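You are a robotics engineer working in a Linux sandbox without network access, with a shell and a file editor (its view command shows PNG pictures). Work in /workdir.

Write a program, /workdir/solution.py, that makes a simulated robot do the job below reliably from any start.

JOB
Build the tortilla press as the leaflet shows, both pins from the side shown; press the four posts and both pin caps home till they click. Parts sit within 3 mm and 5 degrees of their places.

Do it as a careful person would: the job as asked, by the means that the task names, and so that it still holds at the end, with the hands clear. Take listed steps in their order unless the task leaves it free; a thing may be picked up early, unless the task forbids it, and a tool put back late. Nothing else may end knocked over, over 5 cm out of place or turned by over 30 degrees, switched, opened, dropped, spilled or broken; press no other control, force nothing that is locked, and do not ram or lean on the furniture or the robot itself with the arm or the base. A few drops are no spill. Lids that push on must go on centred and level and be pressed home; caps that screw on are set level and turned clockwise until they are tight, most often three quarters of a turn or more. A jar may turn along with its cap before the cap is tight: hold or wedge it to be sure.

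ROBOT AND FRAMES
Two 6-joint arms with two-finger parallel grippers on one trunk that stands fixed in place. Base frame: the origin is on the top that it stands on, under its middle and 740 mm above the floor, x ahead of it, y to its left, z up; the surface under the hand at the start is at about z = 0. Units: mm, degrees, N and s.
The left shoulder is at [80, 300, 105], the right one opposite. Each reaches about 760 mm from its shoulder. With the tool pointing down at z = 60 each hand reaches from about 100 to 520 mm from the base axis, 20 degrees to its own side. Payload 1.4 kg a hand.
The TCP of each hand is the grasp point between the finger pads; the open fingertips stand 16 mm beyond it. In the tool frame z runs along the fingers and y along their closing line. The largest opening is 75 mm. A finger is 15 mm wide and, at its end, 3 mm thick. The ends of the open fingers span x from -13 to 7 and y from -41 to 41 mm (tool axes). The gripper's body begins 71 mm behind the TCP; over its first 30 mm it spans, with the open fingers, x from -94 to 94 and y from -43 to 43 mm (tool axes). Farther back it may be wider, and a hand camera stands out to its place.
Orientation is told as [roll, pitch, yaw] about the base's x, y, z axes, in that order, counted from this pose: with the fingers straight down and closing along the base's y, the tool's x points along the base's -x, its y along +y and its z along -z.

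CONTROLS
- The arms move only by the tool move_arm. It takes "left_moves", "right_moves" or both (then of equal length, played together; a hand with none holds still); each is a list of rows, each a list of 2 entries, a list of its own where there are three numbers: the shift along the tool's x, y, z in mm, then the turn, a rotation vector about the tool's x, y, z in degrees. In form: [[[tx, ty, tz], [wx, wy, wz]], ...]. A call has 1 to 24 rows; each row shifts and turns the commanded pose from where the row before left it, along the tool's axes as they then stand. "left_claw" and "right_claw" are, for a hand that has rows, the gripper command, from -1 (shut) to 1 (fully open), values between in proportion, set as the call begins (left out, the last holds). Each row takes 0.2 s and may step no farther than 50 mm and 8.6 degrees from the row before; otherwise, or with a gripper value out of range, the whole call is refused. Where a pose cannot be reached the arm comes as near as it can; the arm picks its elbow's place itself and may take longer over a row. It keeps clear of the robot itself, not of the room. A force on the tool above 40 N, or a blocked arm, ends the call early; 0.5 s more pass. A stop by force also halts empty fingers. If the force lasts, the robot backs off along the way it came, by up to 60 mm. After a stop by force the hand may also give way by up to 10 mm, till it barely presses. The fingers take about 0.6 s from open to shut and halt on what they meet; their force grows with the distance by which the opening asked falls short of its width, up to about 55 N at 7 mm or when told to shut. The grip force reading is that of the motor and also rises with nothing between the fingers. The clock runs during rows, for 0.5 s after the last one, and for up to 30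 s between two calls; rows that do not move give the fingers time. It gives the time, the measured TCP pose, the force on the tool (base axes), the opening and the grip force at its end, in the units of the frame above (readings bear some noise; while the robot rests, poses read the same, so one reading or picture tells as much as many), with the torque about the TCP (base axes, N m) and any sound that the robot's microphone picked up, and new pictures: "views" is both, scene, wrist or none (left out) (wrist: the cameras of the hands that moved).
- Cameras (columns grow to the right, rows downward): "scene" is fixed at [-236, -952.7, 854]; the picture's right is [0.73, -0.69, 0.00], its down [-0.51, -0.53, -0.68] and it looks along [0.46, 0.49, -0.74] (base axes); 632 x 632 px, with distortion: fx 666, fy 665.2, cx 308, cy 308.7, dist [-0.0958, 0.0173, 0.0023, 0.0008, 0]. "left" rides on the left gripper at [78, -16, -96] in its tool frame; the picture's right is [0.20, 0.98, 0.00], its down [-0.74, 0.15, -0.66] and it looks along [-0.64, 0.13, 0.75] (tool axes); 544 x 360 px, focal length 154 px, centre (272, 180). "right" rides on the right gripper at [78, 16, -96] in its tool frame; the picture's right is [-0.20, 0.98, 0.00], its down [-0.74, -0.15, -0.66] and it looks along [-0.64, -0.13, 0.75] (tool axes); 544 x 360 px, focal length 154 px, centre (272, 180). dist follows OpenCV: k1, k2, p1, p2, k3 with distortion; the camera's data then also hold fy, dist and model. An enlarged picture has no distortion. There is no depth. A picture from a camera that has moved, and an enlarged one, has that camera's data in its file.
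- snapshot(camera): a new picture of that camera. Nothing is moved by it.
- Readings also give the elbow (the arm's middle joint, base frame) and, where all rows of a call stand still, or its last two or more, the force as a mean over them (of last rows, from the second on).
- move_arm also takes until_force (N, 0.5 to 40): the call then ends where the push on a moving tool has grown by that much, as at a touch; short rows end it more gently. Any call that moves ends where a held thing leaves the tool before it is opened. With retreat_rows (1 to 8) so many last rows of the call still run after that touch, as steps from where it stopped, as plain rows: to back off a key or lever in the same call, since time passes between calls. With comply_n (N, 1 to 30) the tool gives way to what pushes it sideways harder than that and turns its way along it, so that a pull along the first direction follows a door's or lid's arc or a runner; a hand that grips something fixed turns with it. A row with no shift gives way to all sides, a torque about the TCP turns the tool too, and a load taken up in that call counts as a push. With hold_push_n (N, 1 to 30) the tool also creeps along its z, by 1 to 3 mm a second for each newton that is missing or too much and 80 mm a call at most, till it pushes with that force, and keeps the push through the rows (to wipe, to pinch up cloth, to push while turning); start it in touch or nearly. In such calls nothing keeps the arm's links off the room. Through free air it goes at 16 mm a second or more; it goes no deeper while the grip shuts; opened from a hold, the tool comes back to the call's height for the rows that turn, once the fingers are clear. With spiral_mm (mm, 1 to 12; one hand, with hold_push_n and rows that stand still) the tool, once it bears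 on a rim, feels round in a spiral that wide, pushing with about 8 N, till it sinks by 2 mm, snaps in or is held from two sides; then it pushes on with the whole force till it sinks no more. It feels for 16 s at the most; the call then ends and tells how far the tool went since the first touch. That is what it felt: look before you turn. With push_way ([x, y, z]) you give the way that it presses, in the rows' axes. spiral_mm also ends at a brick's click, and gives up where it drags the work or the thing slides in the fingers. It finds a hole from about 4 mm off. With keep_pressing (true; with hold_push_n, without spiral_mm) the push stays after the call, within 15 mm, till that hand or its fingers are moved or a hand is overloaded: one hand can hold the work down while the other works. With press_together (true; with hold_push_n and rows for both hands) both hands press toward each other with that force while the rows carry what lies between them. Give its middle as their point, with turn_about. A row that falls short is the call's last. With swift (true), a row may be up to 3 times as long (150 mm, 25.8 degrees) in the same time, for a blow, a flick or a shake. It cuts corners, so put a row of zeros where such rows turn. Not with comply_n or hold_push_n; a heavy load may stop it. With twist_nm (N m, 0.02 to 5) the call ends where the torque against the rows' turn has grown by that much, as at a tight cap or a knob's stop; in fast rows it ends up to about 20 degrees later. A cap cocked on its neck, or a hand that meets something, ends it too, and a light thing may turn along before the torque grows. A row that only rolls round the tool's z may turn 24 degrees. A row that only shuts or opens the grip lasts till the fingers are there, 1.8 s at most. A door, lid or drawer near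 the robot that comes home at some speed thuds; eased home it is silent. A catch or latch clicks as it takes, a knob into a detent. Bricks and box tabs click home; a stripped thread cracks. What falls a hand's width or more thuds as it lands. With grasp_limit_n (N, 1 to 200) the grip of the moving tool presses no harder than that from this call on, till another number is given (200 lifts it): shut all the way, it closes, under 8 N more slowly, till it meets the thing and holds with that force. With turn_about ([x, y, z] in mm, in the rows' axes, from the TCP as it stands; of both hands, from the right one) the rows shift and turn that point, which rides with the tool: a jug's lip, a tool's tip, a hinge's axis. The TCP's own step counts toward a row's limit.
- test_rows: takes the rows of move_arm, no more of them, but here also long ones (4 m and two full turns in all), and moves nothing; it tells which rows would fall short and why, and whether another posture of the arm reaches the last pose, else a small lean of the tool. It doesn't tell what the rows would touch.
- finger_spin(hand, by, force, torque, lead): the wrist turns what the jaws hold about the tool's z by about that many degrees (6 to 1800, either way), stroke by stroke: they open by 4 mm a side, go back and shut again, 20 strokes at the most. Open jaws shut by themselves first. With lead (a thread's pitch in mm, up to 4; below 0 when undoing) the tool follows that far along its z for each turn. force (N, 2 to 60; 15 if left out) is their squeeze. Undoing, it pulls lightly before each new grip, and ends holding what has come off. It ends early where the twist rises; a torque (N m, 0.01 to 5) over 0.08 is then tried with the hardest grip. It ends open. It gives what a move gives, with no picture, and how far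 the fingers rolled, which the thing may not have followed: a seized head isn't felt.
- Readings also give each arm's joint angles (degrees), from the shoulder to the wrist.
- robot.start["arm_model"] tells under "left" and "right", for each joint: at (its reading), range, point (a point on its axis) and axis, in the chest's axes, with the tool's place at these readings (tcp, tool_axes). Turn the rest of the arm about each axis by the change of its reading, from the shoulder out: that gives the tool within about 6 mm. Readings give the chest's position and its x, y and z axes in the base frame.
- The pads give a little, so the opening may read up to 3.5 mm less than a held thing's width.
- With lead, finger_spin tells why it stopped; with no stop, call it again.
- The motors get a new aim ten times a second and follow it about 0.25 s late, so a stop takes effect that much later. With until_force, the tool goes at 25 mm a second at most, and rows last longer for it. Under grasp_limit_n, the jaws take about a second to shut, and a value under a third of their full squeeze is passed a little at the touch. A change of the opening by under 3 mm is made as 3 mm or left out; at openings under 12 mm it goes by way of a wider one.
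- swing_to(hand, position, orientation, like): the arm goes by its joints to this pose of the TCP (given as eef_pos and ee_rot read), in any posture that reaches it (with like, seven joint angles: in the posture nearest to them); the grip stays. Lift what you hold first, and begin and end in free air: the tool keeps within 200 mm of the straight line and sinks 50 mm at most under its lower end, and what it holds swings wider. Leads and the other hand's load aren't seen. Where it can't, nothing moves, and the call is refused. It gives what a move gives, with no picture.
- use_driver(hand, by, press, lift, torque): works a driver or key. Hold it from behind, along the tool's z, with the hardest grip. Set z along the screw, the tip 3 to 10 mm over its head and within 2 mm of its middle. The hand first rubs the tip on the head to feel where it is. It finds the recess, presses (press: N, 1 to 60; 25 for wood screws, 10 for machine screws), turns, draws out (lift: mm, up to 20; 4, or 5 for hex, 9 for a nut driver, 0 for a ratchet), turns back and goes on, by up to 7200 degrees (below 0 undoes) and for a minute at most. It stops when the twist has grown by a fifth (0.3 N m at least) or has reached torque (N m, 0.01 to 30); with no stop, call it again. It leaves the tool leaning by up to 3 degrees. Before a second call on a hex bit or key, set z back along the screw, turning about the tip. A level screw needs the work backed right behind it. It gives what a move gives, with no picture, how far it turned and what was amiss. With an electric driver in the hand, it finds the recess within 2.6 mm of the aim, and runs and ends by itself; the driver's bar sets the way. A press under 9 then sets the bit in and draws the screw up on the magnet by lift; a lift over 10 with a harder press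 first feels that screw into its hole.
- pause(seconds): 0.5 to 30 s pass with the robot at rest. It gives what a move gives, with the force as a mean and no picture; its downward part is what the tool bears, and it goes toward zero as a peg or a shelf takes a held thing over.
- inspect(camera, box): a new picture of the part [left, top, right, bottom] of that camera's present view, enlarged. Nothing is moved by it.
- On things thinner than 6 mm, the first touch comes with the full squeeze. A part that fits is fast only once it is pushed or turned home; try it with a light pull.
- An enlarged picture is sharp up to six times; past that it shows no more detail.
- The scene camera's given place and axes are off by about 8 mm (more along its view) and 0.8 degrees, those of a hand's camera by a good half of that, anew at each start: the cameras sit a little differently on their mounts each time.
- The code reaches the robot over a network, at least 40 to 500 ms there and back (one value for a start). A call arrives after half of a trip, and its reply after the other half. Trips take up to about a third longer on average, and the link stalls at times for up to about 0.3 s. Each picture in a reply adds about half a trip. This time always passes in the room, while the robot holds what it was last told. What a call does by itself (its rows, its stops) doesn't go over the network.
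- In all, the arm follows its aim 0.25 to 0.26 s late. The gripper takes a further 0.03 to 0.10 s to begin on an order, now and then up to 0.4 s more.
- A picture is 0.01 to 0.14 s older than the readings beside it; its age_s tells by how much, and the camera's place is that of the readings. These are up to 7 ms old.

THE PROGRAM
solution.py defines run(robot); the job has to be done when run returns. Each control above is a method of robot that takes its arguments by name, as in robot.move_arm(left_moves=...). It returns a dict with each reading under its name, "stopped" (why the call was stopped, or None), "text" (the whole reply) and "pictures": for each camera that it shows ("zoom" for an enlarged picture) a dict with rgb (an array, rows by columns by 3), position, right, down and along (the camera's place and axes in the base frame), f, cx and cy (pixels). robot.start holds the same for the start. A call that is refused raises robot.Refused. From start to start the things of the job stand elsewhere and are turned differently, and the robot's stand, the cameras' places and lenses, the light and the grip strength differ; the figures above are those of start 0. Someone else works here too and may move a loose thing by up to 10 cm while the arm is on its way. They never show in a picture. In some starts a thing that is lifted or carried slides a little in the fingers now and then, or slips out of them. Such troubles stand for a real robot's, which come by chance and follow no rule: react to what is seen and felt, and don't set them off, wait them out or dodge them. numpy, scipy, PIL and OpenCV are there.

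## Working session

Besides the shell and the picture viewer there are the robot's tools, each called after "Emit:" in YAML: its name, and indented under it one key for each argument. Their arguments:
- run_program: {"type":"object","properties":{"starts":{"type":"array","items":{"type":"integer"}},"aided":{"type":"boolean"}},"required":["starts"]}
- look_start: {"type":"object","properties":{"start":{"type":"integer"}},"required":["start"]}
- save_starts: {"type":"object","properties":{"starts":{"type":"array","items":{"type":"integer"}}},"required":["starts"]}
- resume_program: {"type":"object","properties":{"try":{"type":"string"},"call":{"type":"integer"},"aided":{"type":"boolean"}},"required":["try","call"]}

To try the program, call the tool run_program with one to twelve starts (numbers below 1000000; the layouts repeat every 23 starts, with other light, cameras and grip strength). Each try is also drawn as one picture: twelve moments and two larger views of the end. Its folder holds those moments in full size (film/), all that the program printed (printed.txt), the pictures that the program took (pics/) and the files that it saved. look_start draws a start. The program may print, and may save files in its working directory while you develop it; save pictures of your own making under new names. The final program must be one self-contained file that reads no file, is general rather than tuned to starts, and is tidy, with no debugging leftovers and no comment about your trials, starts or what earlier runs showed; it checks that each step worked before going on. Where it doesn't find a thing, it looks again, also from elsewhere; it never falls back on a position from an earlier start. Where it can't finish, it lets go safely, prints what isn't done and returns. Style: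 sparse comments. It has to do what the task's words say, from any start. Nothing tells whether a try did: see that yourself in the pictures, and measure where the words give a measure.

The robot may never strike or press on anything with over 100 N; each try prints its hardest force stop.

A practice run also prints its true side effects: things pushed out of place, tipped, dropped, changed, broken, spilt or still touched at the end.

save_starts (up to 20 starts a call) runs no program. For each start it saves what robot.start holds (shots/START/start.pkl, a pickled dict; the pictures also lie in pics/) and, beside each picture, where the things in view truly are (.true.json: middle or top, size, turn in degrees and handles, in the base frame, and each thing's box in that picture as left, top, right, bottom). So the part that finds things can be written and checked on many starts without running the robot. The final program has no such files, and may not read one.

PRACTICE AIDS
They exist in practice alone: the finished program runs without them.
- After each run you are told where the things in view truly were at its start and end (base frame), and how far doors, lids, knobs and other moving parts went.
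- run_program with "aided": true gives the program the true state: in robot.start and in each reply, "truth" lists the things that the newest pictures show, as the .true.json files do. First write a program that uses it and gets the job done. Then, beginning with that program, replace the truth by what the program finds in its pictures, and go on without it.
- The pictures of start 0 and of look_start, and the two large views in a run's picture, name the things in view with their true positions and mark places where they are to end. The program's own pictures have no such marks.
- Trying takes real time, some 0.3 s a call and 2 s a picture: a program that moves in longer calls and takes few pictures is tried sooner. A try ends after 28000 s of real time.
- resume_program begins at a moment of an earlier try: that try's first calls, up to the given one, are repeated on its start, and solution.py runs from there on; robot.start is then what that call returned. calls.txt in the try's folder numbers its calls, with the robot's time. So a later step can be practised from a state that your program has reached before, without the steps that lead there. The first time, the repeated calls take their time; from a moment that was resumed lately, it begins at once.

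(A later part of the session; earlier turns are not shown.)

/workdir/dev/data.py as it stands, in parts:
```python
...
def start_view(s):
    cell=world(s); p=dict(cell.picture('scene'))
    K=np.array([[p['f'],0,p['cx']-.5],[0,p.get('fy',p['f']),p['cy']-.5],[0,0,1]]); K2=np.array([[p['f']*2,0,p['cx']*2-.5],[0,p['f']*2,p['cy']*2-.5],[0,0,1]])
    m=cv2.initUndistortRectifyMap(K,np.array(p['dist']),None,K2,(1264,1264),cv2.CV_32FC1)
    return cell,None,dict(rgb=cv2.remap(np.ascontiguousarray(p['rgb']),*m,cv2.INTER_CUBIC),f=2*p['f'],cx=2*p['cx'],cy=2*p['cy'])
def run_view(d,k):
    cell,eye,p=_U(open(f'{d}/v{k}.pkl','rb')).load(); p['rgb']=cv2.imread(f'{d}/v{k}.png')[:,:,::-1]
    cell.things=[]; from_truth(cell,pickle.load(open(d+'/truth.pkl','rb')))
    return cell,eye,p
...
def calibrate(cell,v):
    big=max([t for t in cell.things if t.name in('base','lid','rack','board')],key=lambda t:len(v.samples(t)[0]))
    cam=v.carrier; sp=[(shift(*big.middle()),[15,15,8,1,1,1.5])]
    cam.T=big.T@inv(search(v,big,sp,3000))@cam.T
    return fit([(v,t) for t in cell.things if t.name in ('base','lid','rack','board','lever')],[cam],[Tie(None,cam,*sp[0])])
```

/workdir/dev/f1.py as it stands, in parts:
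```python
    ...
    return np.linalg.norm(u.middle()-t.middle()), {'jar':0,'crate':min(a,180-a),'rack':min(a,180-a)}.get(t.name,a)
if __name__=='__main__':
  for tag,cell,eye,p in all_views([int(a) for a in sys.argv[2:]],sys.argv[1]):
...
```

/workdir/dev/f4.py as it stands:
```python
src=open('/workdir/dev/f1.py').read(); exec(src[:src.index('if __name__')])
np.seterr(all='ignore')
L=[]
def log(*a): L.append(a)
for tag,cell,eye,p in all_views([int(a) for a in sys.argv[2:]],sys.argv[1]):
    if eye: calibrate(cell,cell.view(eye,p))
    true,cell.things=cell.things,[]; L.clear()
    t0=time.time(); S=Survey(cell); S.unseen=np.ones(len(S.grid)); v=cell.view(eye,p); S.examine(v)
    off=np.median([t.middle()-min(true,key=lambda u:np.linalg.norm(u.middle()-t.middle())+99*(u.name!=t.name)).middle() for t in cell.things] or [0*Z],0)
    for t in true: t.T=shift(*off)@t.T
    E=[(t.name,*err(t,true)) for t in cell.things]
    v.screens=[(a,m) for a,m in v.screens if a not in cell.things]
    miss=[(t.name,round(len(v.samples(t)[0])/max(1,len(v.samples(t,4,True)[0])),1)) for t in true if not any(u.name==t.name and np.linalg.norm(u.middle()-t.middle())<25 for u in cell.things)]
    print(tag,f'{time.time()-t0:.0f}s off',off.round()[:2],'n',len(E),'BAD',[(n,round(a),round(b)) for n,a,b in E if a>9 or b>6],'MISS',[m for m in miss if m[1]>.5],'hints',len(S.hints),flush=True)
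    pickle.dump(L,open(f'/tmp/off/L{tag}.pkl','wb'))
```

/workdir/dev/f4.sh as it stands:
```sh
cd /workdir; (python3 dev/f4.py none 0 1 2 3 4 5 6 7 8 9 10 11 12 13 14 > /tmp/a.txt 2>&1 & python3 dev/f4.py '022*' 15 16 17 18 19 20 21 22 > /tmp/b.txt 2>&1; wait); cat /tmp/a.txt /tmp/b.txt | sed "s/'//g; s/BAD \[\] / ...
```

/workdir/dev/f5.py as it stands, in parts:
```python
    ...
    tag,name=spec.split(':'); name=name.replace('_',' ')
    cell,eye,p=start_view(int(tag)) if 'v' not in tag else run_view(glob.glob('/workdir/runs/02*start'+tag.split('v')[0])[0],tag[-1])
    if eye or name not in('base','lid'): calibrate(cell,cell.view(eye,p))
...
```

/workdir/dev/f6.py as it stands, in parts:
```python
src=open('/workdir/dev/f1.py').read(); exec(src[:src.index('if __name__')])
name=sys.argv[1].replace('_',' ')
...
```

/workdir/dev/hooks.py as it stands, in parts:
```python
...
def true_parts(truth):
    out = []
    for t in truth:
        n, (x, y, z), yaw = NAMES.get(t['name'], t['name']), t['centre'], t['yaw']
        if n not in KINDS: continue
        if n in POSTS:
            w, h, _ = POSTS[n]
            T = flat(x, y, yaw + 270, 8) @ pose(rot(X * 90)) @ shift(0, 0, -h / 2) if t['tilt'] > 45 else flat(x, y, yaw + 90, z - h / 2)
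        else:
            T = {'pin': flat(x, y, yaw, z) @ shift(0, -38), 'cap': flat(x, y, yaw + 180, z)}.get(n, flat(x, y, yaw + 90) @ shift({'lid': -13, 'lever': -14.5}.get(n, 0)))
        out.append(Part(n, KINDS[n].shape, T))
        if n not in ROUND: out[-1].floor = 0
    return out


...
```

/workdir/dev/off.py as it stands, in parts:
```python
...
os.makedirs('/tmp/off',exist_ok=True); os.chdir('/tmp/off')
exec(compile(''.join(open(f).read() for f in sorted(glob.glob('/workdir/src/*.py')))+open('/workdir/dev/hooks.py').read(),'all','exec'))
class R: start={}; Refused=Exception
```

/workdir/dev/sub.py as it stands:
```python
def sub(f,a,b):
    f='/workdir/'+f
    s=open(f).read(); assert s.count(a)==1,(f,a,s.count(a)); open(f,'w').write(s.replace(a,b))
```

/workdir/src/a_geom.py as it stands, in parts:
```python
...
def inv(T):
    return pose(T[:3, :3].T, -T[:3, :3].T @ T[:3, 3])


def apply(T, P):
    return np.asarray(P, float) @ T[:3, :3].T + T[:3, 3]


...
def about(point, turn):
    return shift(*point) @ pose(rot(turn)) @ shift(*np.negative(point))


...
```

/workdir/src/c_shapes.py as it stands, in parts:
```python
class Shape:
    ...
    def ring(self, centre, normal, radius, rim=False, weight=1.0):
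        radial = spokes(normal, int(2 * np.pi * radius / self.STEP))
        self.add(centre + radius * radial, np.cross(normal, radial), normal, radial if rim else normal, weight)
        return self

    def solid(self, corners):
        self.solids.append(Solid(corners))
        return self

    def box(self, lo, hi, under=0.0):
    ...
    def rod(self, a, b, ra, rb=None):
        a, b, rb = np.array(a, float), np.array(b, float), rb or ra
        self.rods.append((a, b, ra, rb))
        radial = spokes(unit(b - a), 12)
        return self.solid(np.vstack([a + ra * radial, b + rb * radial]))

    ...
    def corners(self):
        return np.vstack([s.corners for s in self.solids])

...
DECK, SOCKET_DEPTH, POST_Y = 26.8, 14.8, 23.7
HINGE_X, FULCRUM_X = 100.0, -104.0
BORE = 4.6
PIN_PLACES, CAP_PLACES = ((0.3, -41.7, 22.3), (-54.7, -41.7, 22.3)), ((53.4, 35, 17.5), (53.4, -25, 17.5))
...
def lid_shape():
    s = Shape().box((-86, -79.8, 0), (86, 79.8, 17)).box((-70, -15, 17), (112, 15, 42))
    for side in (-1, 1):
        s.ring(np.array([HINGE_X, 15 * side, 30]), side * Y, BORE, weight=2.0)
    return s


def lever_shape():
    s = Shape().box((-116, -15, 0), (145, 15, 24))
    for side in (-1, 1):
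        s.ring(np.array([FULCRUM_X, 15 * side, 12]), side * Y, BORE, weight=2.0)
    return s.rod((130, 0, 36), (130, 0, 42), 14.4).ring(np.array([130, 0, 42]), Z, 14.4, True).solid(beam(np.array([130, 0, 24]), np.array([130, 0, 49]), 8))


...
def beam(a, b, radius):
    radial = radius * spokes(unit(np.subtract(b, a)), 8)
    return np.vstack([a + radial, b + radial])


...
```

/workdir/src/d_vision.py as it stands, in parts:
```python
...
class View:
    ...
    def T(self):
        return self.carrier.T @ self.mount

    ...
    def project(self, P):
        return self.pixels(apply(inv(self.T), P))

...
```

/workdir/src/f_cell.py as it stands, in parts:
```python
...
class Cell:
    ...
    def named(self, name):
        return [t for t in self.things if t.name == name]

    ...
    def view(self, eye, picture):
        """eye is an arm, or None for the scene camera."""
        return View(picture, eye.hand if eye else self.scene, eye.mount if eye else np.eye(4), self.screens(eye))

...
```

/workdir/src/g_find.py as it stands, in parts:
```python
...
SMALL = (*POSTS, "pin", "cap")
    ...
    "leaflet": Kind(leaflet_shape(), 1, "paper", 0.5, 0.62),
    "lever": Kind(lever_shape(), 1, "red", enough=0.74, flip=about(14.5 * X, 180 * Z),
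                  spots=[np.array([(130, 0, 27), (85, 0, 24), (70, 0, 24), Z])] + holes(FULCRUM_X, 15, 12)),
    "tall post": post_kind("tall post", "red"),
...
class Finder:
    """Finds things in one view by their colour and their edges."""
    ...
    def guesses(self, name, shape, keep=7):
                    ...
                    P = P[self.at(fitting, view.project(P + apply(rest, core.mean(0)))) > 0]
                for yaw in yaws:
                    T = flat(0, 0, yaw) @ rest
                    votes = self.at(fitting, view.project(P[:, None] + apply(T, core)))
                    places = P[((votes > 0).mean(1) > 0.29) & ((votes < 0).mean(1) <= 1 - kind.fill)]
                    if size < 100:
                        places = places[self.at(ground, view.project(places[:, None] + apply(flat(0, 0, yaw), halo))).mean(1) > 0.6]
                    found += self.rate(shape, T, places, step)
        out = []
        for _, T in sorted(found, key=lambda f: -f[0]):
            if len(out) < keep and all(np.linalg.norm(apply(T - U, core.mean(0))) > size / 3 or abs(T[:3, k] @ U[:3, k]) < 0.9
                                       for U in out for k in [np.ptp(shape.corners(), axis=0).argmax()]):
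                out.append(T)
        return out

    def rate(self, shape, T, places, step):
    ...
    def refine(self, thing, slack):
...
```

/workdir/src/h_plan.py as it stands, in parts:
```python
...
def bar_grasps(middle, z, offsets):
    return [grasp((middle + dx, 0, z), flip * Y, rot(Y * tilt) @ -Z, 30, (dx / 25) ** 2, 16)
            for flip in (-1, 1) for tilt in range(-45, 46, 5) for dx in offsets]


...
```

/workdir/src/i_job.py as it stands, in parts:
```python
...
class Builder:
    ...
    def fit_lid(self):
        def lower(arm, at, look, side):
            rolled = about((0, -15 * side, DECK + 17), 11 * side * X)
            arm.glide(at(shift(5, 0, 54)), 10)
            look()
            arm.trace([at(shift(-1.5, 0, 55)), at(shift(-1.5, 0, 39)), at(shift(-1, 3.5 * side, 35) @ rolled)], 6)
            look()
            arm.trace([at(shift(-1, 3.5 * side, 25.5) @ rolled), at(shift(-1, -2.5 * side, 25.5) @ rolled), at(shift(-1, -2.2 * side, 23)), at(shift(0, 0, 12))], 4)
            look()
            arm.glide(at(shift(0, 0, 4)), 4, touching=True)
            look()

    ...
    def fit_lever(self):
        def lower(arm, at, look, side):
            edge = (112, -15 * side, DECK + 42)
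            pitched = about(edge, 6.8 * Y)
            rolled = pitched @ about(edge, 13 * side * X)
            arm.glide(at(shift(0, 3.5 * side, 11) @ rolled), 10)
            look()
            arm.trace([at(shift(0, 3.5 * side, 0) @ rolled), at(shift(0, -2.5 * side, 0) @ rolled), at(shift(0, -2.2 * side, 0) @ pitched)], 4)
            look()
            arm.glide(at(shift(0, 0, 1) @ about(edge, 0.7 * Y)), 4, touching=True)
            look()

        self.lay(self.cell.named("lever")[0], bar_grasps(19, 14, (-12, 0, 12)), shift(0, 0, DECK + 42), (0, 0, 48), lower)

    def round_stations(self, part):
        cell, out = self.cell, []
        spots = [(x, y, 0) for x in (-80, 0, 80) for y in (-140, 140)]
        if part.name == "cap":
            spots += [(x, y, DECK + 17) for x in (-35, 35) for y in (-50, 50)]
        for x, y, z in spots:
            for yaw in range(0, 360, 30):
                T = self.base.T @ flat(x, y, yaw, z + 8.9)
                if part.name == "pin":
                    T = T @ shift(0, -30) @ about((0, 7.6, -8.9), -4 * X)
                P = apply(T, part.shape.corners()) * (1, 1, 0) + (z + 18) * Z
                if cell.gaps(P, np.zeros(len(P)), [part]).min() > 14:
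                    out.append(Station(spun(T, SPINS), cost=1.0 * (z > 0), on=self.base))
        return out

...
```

View /workdir/dev/o.jpg

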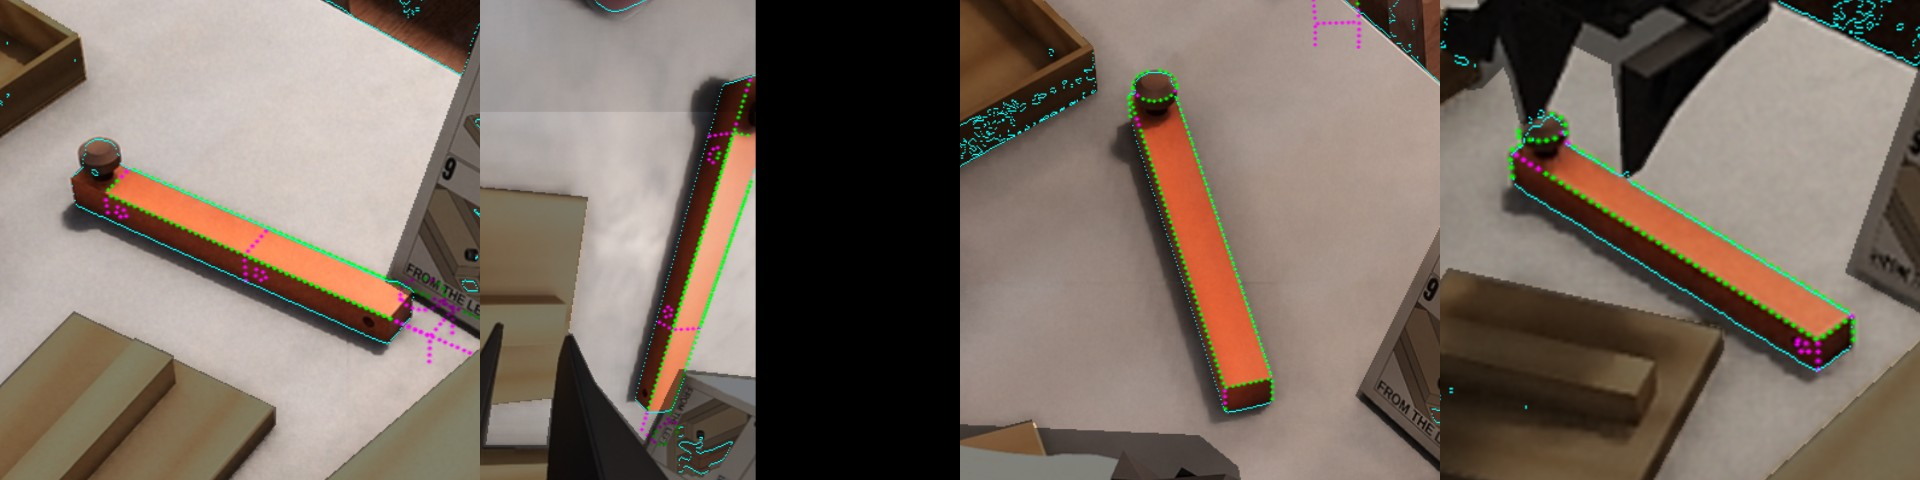

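```bash
cd /workdir; cat > dev/f7.py <<'E'
src=open('/workdir/dev/f1.py').read(); exec(src[:src.index('if __name__')])
o=[]
for tag in sys.argv[1:]:
    cell,eye,p=start_view(int(tag)) if 'v' not in tag else run_view(glob.glob('/workdir/runs/02*start'+tag.split('v')[0])[0],tag[-1])
    calibrate(cell,cell.view(eye,p)); v=cell.view(eye,p); t=cell.named('lever')[0]; cell.things.remove(t); v=cell.view(eye,p)
    Finder(cell,v).refine(t,3)
    side=np.sign(apply(inv(t.T),v.T[:3,3])[1])
    xs,zs=np.meshgrid(np.arange(-125,-75,.1),np.arange(32,-8,-.1))
    uv=np.float32(v.project(apply(t.T,np.stack([xs,xs*0+15*side,zs],-1))))
    im=cv2.remap(np.ascontiguousarray(v.rgb),uv,None,cv2.INTER_CUBIC); im=np.uint8(255*(im/255.)**.5)
    cv2.circle(im,(210,200),46,(0,255,0),1); cv2.rectangle(im,(90,80),(600,320),(0,255,0),1); o.append(im)
cv2.imwrite('/workdir/dev/o.jpg',np.hstack(o)[:,:,::-1])
E
python3 dev/f7.py 28v0 28v4 7 22
```

```text
(no output)
```

View /workdir/dev/o.jpg

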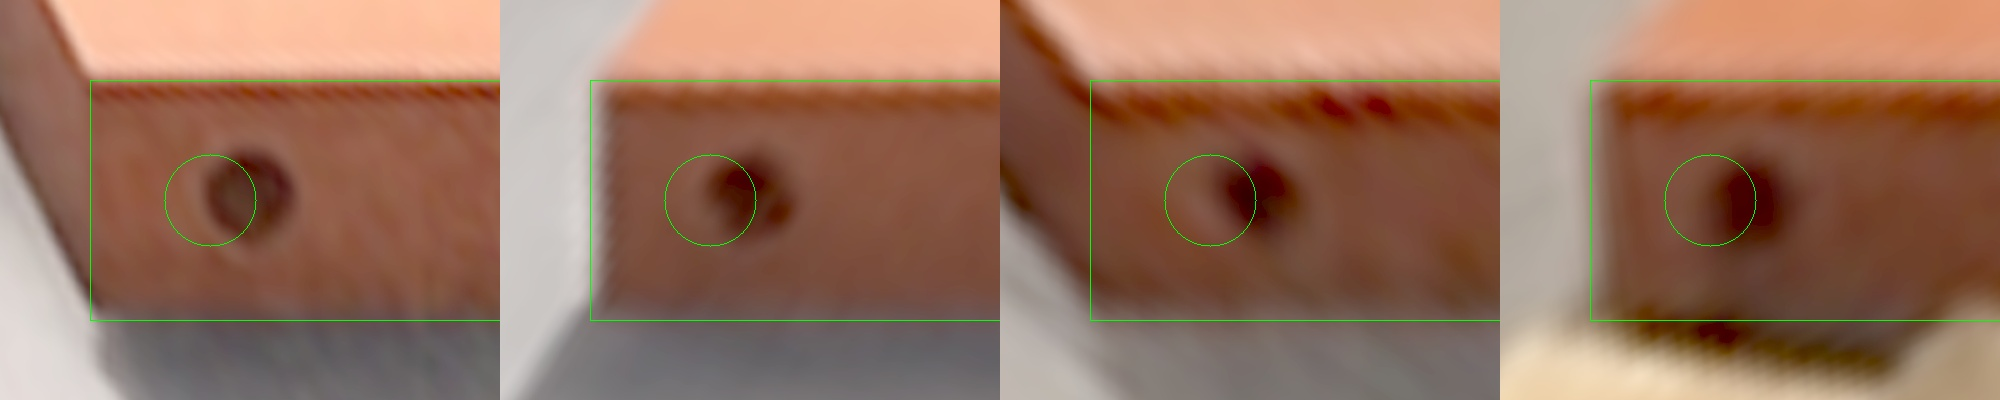

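```bash
cd /workdir; python3 - <<'E'
import json
for t in json.load(open('shots/13/pics/000_scene.true.json'))['things']: print({k:v for k,v in t.items() if k!='box'})
print(json.load(open('shots/13/pics/000_scene.true.json')).keys())
E
cat > dev/f7.py <<'E'
src=open('/workdir/dev/f1.py').read(); exec(src[:src.index('if __name__')])
o=[]
for tag in sys.argv[1:]:
    cell,eye,p=start_view(int(tag)) if 'v' not in tag else run_view(glob.glob('/workdir/runs/02*start'+tag.split('v')[0])[0],tag[-1])
    calibrate(cell,cell.view(eye,p)); v=cell.view(eye,p); t=cell.named('lever')[0]; cell.things.remove(t); v=cell.view(eye,p)
    Finder(cell,v).refine(t,3)
    side=np.sign(apply(inv(t.T),v.T[:3,3])[1]); row=[]
    for x0,plane in ((-125,0),(105,0),(105,1)):
        xs,zs=np.meshgrid(np.arange(x0,x0+50,.1),np.arange(55,-5,-.1))
        uv=np.float32(v.project(apply(t.T,np.stack([xs,xs*0+15*side*(1-plane),zs],-1))))
        im=cv2.remap(np.ascontiguousarray(v.rgb),uv,None,cv2.INTER_CUBIC); im=np.uint8(255*(im/255.)**.5)
        for x in range(x0,x0+50,5): im[::6,(x-x0)*10]=(0,255,0); cv2.putText(im,str(x),((x-x0)*10,12),0,.35,(0,0,255))
        for z in (0,12,24,36,42,49): im[(55-z)*10,::6]=(0,255,0)
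        row.append(im)
    o.append(np.hstack(row))
cv2.imwrite('/workdir/dev/o.jpg',np.vstack(o)[:,:,::-1])
E
python3 dev/f7.py 28v0 35v0
```

```text
{'name': 'press base', 'centre': [340.0, 70.0, 14.0], 'size': [164.0, 260.0, 27.0], 'yaw': -90.0, 'tilt': 0, 'foot_top_z': [0.0, 27.0]}
{'name': 'press lid', 'centre': [290.0, 314.0, 21.0], 'size': [160.0, 199.0, 42.0], 'yaw': -2.0, 'tilt': 0, 'foot_top_z': [0.0, 42.0]}
{'name': 'press lever', 'centre': [425.0, 349.0, 25.0], 'size': [30.0, 261.0, 49.0], 'yaw': 2.0, 'tilt': 0, 'foot_top_z': [0.0, 49.0]}
{'name': 'hinge pin', 'centre': [186.0, -273.0, 22.0], 'size': [18.0, 18.0, 92.0], 'yaw': 5.0, 'tilt': 90, 'foot_top_z': [12.0, 32.0]}
{'name': 'hinge pin', 'centre': [240.0, -268.0, 22.0], 'size': [18.0, 18.0, 92.0], 'yaw': 5.0, 'tilt': 90, 'foot_top_z': [12.0, 32.0]}
{'name': 'short post', 'centre': [155.0, 196.0, 8.0], 'size': [16.0, 24.0, 60.0], 'yaw': -51.0, 'tilt': 90, 'foot_top_z': [0.0, 16.0]}
{'name': 'short post', 'centre': [126.0, -93.0, 8.0], 'size': [16.0, 24.0, 60.0], 'yaw': 45.0, 'tilt': 90, 'foot_top_z': [0.0, 16.0]}
{'name': 'tall post', 'centre': [469.0, -247.0, 8.0], 'size': [16.0, 32.0, 84.0], 'yaw': -49.0, 'tilt': 90, 'foot_top_z': [0.0, 16.0]}
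{'name': 'tall post', 'centre': [139.0, 40.0, 8.0], 'size': [16.0, 32.0, 84.0], 'yaw': -137.0, 'tilt': 90, 'foot_top_z': [0.0, 16.0]}
{'name': 'pin cap', 'centre': [290.0, -225.0, 17.0], 'size': [18.0, 18.0, 18.0], 'yaw': -175.0, 'tilt': 90, 'foot_top_z': [6.0, 27.0]}
{'name': 'pin cap', 'centre': [295.0, -285.0, 17.0], 'size': [18.0, 18.0, 18.0], 'yaw': -175.0, 'tilt': 90, 'foot_top_z': [6.0, 27.0]}
{'name': 'pin board', 'centre': [240.0, -265.0, 11.0], 'size': [124.0, 170.0, 22.0], 'yaw': -85.0, 'tilt': 0, 'foot_top_z': [0.0, 22.0]}
{'name': 'cactus jelly jar', 'centre': [320.0, 495.0, 41.0], 'size': [56.0, 56.0, 82.0], 'yaw': -90.0, 'tilt': 0, 'foot_top_z': [0.0, 82.0]}
{'name': 'post rack', 'centre': [255.0, -95.0, 10.0], 'size': [110.0, 130.0, 20.0], 'yaw': -90.0, 'tilt': 0, 'foot_top_z': [0.0, 20.0]}
{'name': 'cactus jelly jar', 'centre': [210.0, 495.0, 41.0], 'size': [56.0, 56.0, 82.0], 'yaw': -90.0, 'tilt': 0, 'foot_top_z': [0.0, 82.0]}
{'name': 'tortilla press leaflet', 'centre': [595.0, 33.0, 133.0], 'size': [420.0, 193.0, 265.0], 'yaw': -89.0, 'tilt': 0, 'foot_top_z': [0.0, 265.0]}
dict_keys(['time_s', 'things'])
```

View /workdir/dev/o.jpg

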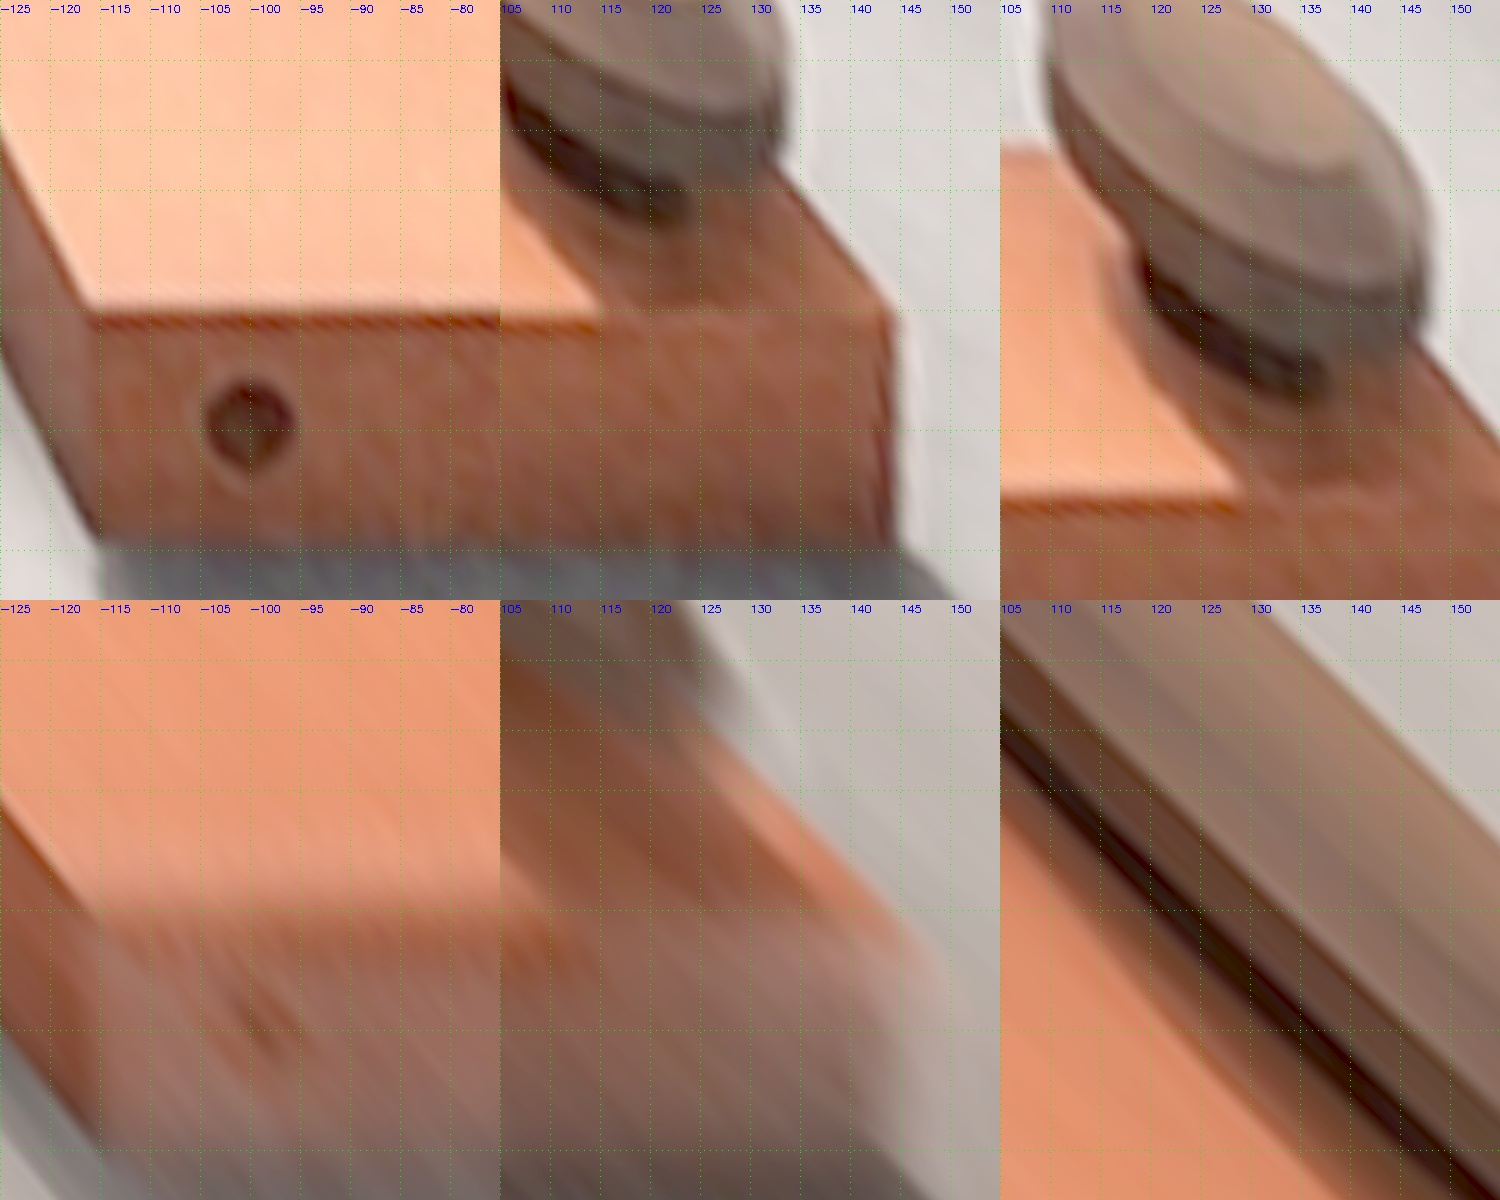

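```bash
cd /workdir; cat > /tmp/e.py <<'E'
exec(open('/workdir/dev/sub.py').read())
sub('src/c_shapes.py','''box((-116, -15, 0), (145, 15, 24))''','''box((-120, -15, 0), (141, 15, 24))''')
sub('src/c_shapes.py','''    return s.rod((130, 0, 36), (130, 0, 42), 14.4).ring(np.array([130, 0, 42]), Z, 14.4, True).solid(beam(np.array([130, 0, 24]), np.array([130, 0, 49]), 8))''',
'''    knob = 125 * X
    return s.rod(knob + 36 * Z, knob + 42 * Z, 14.4).ring(knob + 42 * Z, Z, 14.4, True).solid(beam(knob + 24 * Z, knob + 49 * Z, 8))''')
sub('src/g_find.py','about(14.5 * X, 180 * Z)','about(10.5 * X, 180 * Z)')
sub('src/g_find.py','[(130, 0, 27), (85, 0, 24), (70, 0, 24), Z]','[(125, 0, 27), (80, 0, 24), (65, 0, 24), Z]')
sub('src/i_job.py','bar_grasps(19, 14,','bar_grasps(15, 14,')
sub('dev/hooks.py',"'lever': -14.5","'lever': -10.5")
E
cat dev/sub.py; python3 /tmp/e.py
cat > dev/f7.py <<'E'
src=open('/workdir/dev/f1.py').read(); exec(src[:src.index('if __name__')])
o=[]
for tag in sys.argv[1:]:
    cell,eye,p=start_view(int(tag)) if 'v' not in tag else run_view(glob.glob('/workdir/runs/02*start'+tag.split('v')[0])[0],tag[-1])
    calibrate(cell,cell.view(eye,p)); v=cell.view(eye,p); t=cell.named('lid')[0]; cell.things.remove(t); v=cell.view(eye,p)
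    Finder(cell,v).refine(t,3)
    side=np.sign(apply(inv(t.T),v.T[:3,3])[1]); row=[]
    x0=75
    xs,zs=np.meshgrid(np.arange(x0,x0+45,.1),np.arange(50,5,-.1))
    uv=np.float32(v.project(apply(t.T,np.stack([xs,xs*0+15*side,zs],-1))))
    im=cv2.remap(np.ascontiguousarray(v.rgb),uv,None,cv2.INTER_CUBIC); im=np.uint8(255*(im/255.)**.7)
    cv2.circle(im,(250,200),46,(0,255,0),1); cv2.rectangle(im,(-10,80),(370,330),(0,255,0),1)
    o.append(im)
cv2.imwrite('/workdir/dev/o.jpg',np.hstack(o)[:,:,::-1])
E
python3 dev/f7.py 28v0 35v0 28v4 35v4
```

```text
def sub(f,a,b):
    f='/workdir/'+f
    s=open(f).read(); assert s.count(a)==1,(f,a,s.count(a)); open(f,'w').write(s.replace(a,b))
```

View /workdir/dev/o.jpg

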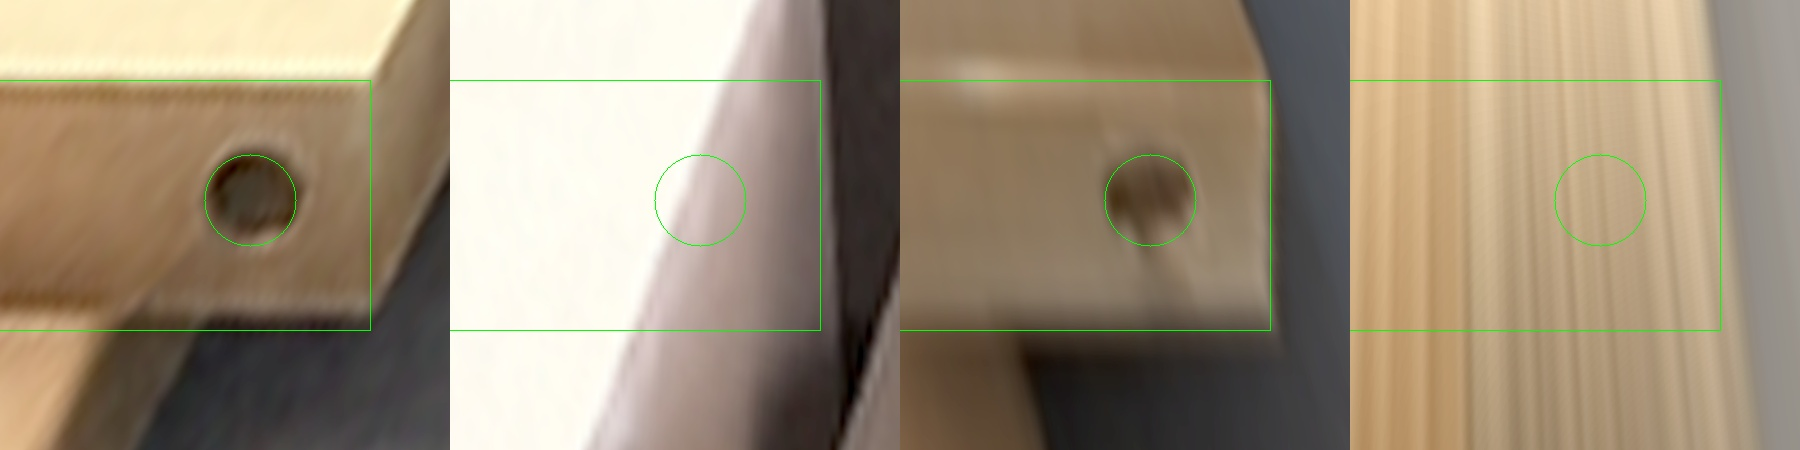

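```bash
cd /workdir; cat > /tmp/e.py <<'E'
exec(open('/workdir/dev/sub.py').read())
sub('src/c_shapes.py','''box((-86, -79.8, 0), (86, 79.8, 17)).box((-70, -15, 17), (112, 15, 42))''','''box((-86.3, -79.8, 0), (86, 79.8, PLATE)).box((-70, -15, PLATE), (112, 15, 42))''')
sub('src/c_shapes.py','BORE = 4.6','BORE, PLATE = 4.6, 18.0')
sub('src/i_job.py','DECK + 17), 11','DECK + PLATE), 11')
sub('src/i_job.py','(x, y, DECK + 17)','(x, y, DECK + PLATE)')
sub('src/g_find.py','''        out = []
        for _, T in sorted(found, key=lambda f: -f[0]):
            if len(out) < keep and all(np.linalg.norm(apply(T - U, core.mean(0))) > size / 3 or abs(T[:3, k] @ U[:3, k]) < 0.9
                                       for U in out for k in [np.ptp(shape.corners(), axis=0).argmax()]):
                out.append(T)
        return out
''','''        out, k = [], np.ptp(shape.corners(), axis=0).argmax()

        def alike(T, U):
            cos = T[:3, k] @ U[:3, k]
            return np.linalg.norm(apply(T - U, core.mean(0))) < size / 3 and (abs(cos) if name in SMALL else cos) > 0.9

        for _, T in sorted(found, key=lambda f: -f[0]):
            if len(out) < keep and not any(alike(T, U) for U in out):
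                out.append(T)
        return out
''')
E
python3 /tmp/e.py; timeout 570 sh dev/f4.sh
```

```text
0 29s off [1. 4.] n 15 BAD [(leaflet 11 0)] hints 2
1 20s off [-0.  5.] n 15 hints 0
2 19s off [10.  4.] n 15 MISS [(jar 1.0)] hints 2
3 25s off [ -2. -15.] n 12 BAD [(leaflet 9 1)] MISS [(cap 1.0) (cap 1.0)] hints 7
4 25s off [-16.   7.] n 10 BAD [(lid 12 1) (jar 15 0)] MISS [(lever 0.8) (short post 0.7) (leaflet 0.7)] hints 9
5 24s off [ 0. -8.] n 11 MISS [(lever 0.8)] hints 6
6 24s off [ 1. -3.] n 15 hints 5
7 25s off [10.  1.] n 14 hints 2
8 20s off [ 1. -7.] n 13 hints 0
9 25s off [2. 4.] n 14 hints 6
10 20s off [  4. -16.] n 8 MISS [(pin 0.8) (pin 0.9) (cap 1.0) (cap 1.0) (board 0.7)] hints 7
11 22s off [ 0. -3.] n 14 hints 2
12 25s off [ 7. 22.] n 11 BAD [(crate 12 0) (jar 10 0) (jar 16 0)] hints 5
13 23s off [11. -0.] n 14 MISS [(leaflet 0.7)] hints 1
14 23s off [  2. -11.] n 12 BAD [(short post 0 60)] hints 0
15 18s off [-2. -6.] n 14 hints 0
16 26s off [ 6. -1.] n 15 MISS [(jar 1.0)] hints 1
17 25s off [-9.  4.] n 7 MISS [(lever 0.9) (pin 0.6) (pin 0.7) (cap 1.0)] hints 14
18 23s off [ 5. -8.] n 15 MISS [(lever 1.0)] hints 0
19 22s off [14.  7.] n 14 hints 4
20 22s off [-5. -6.] n 13 hints 0
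21 30s off [-1. 10.] n 13 BAD [(crate 999 0)] MISS [(short post 1.0)] hints 5
22 31s off [ 5. 11.] n 14 BAD [(jar 10 0)] MISS [(tall post 0.9) (jar 1.0)] hints 2
28v0 18s off [3. 5.] n 10 MISS [(cap 0.8) (rack 0.8)] hints 5
28v1 7s off [-0.  1.] n 2 hints 11
28v2 14s off [0. 0.] n 8 MISS [(short post 1.0)] hints 8
28v3 8s off [0. 0.] n 7 hints 2
28v4 6s off [ 0. -1.] n 3 hints 0
28v5 5s off [-1.  1.] n 2 MISS [(short post 0.6)] hints 5
35v0 27s off [23.  9.] n 15 BAD [(crate 9 1) (jar 10 0)] hints 1
35v1 6s off [ 0. -0.] n 4 hints 3
35v2 8s off [-0.  0.] n 3 MISS [(pin 0.6)] hints 16
35v3 9s off [0. 0.] n 8 hints 5
35v4 6s off [ 0. -0.] n 1 hints 6
```

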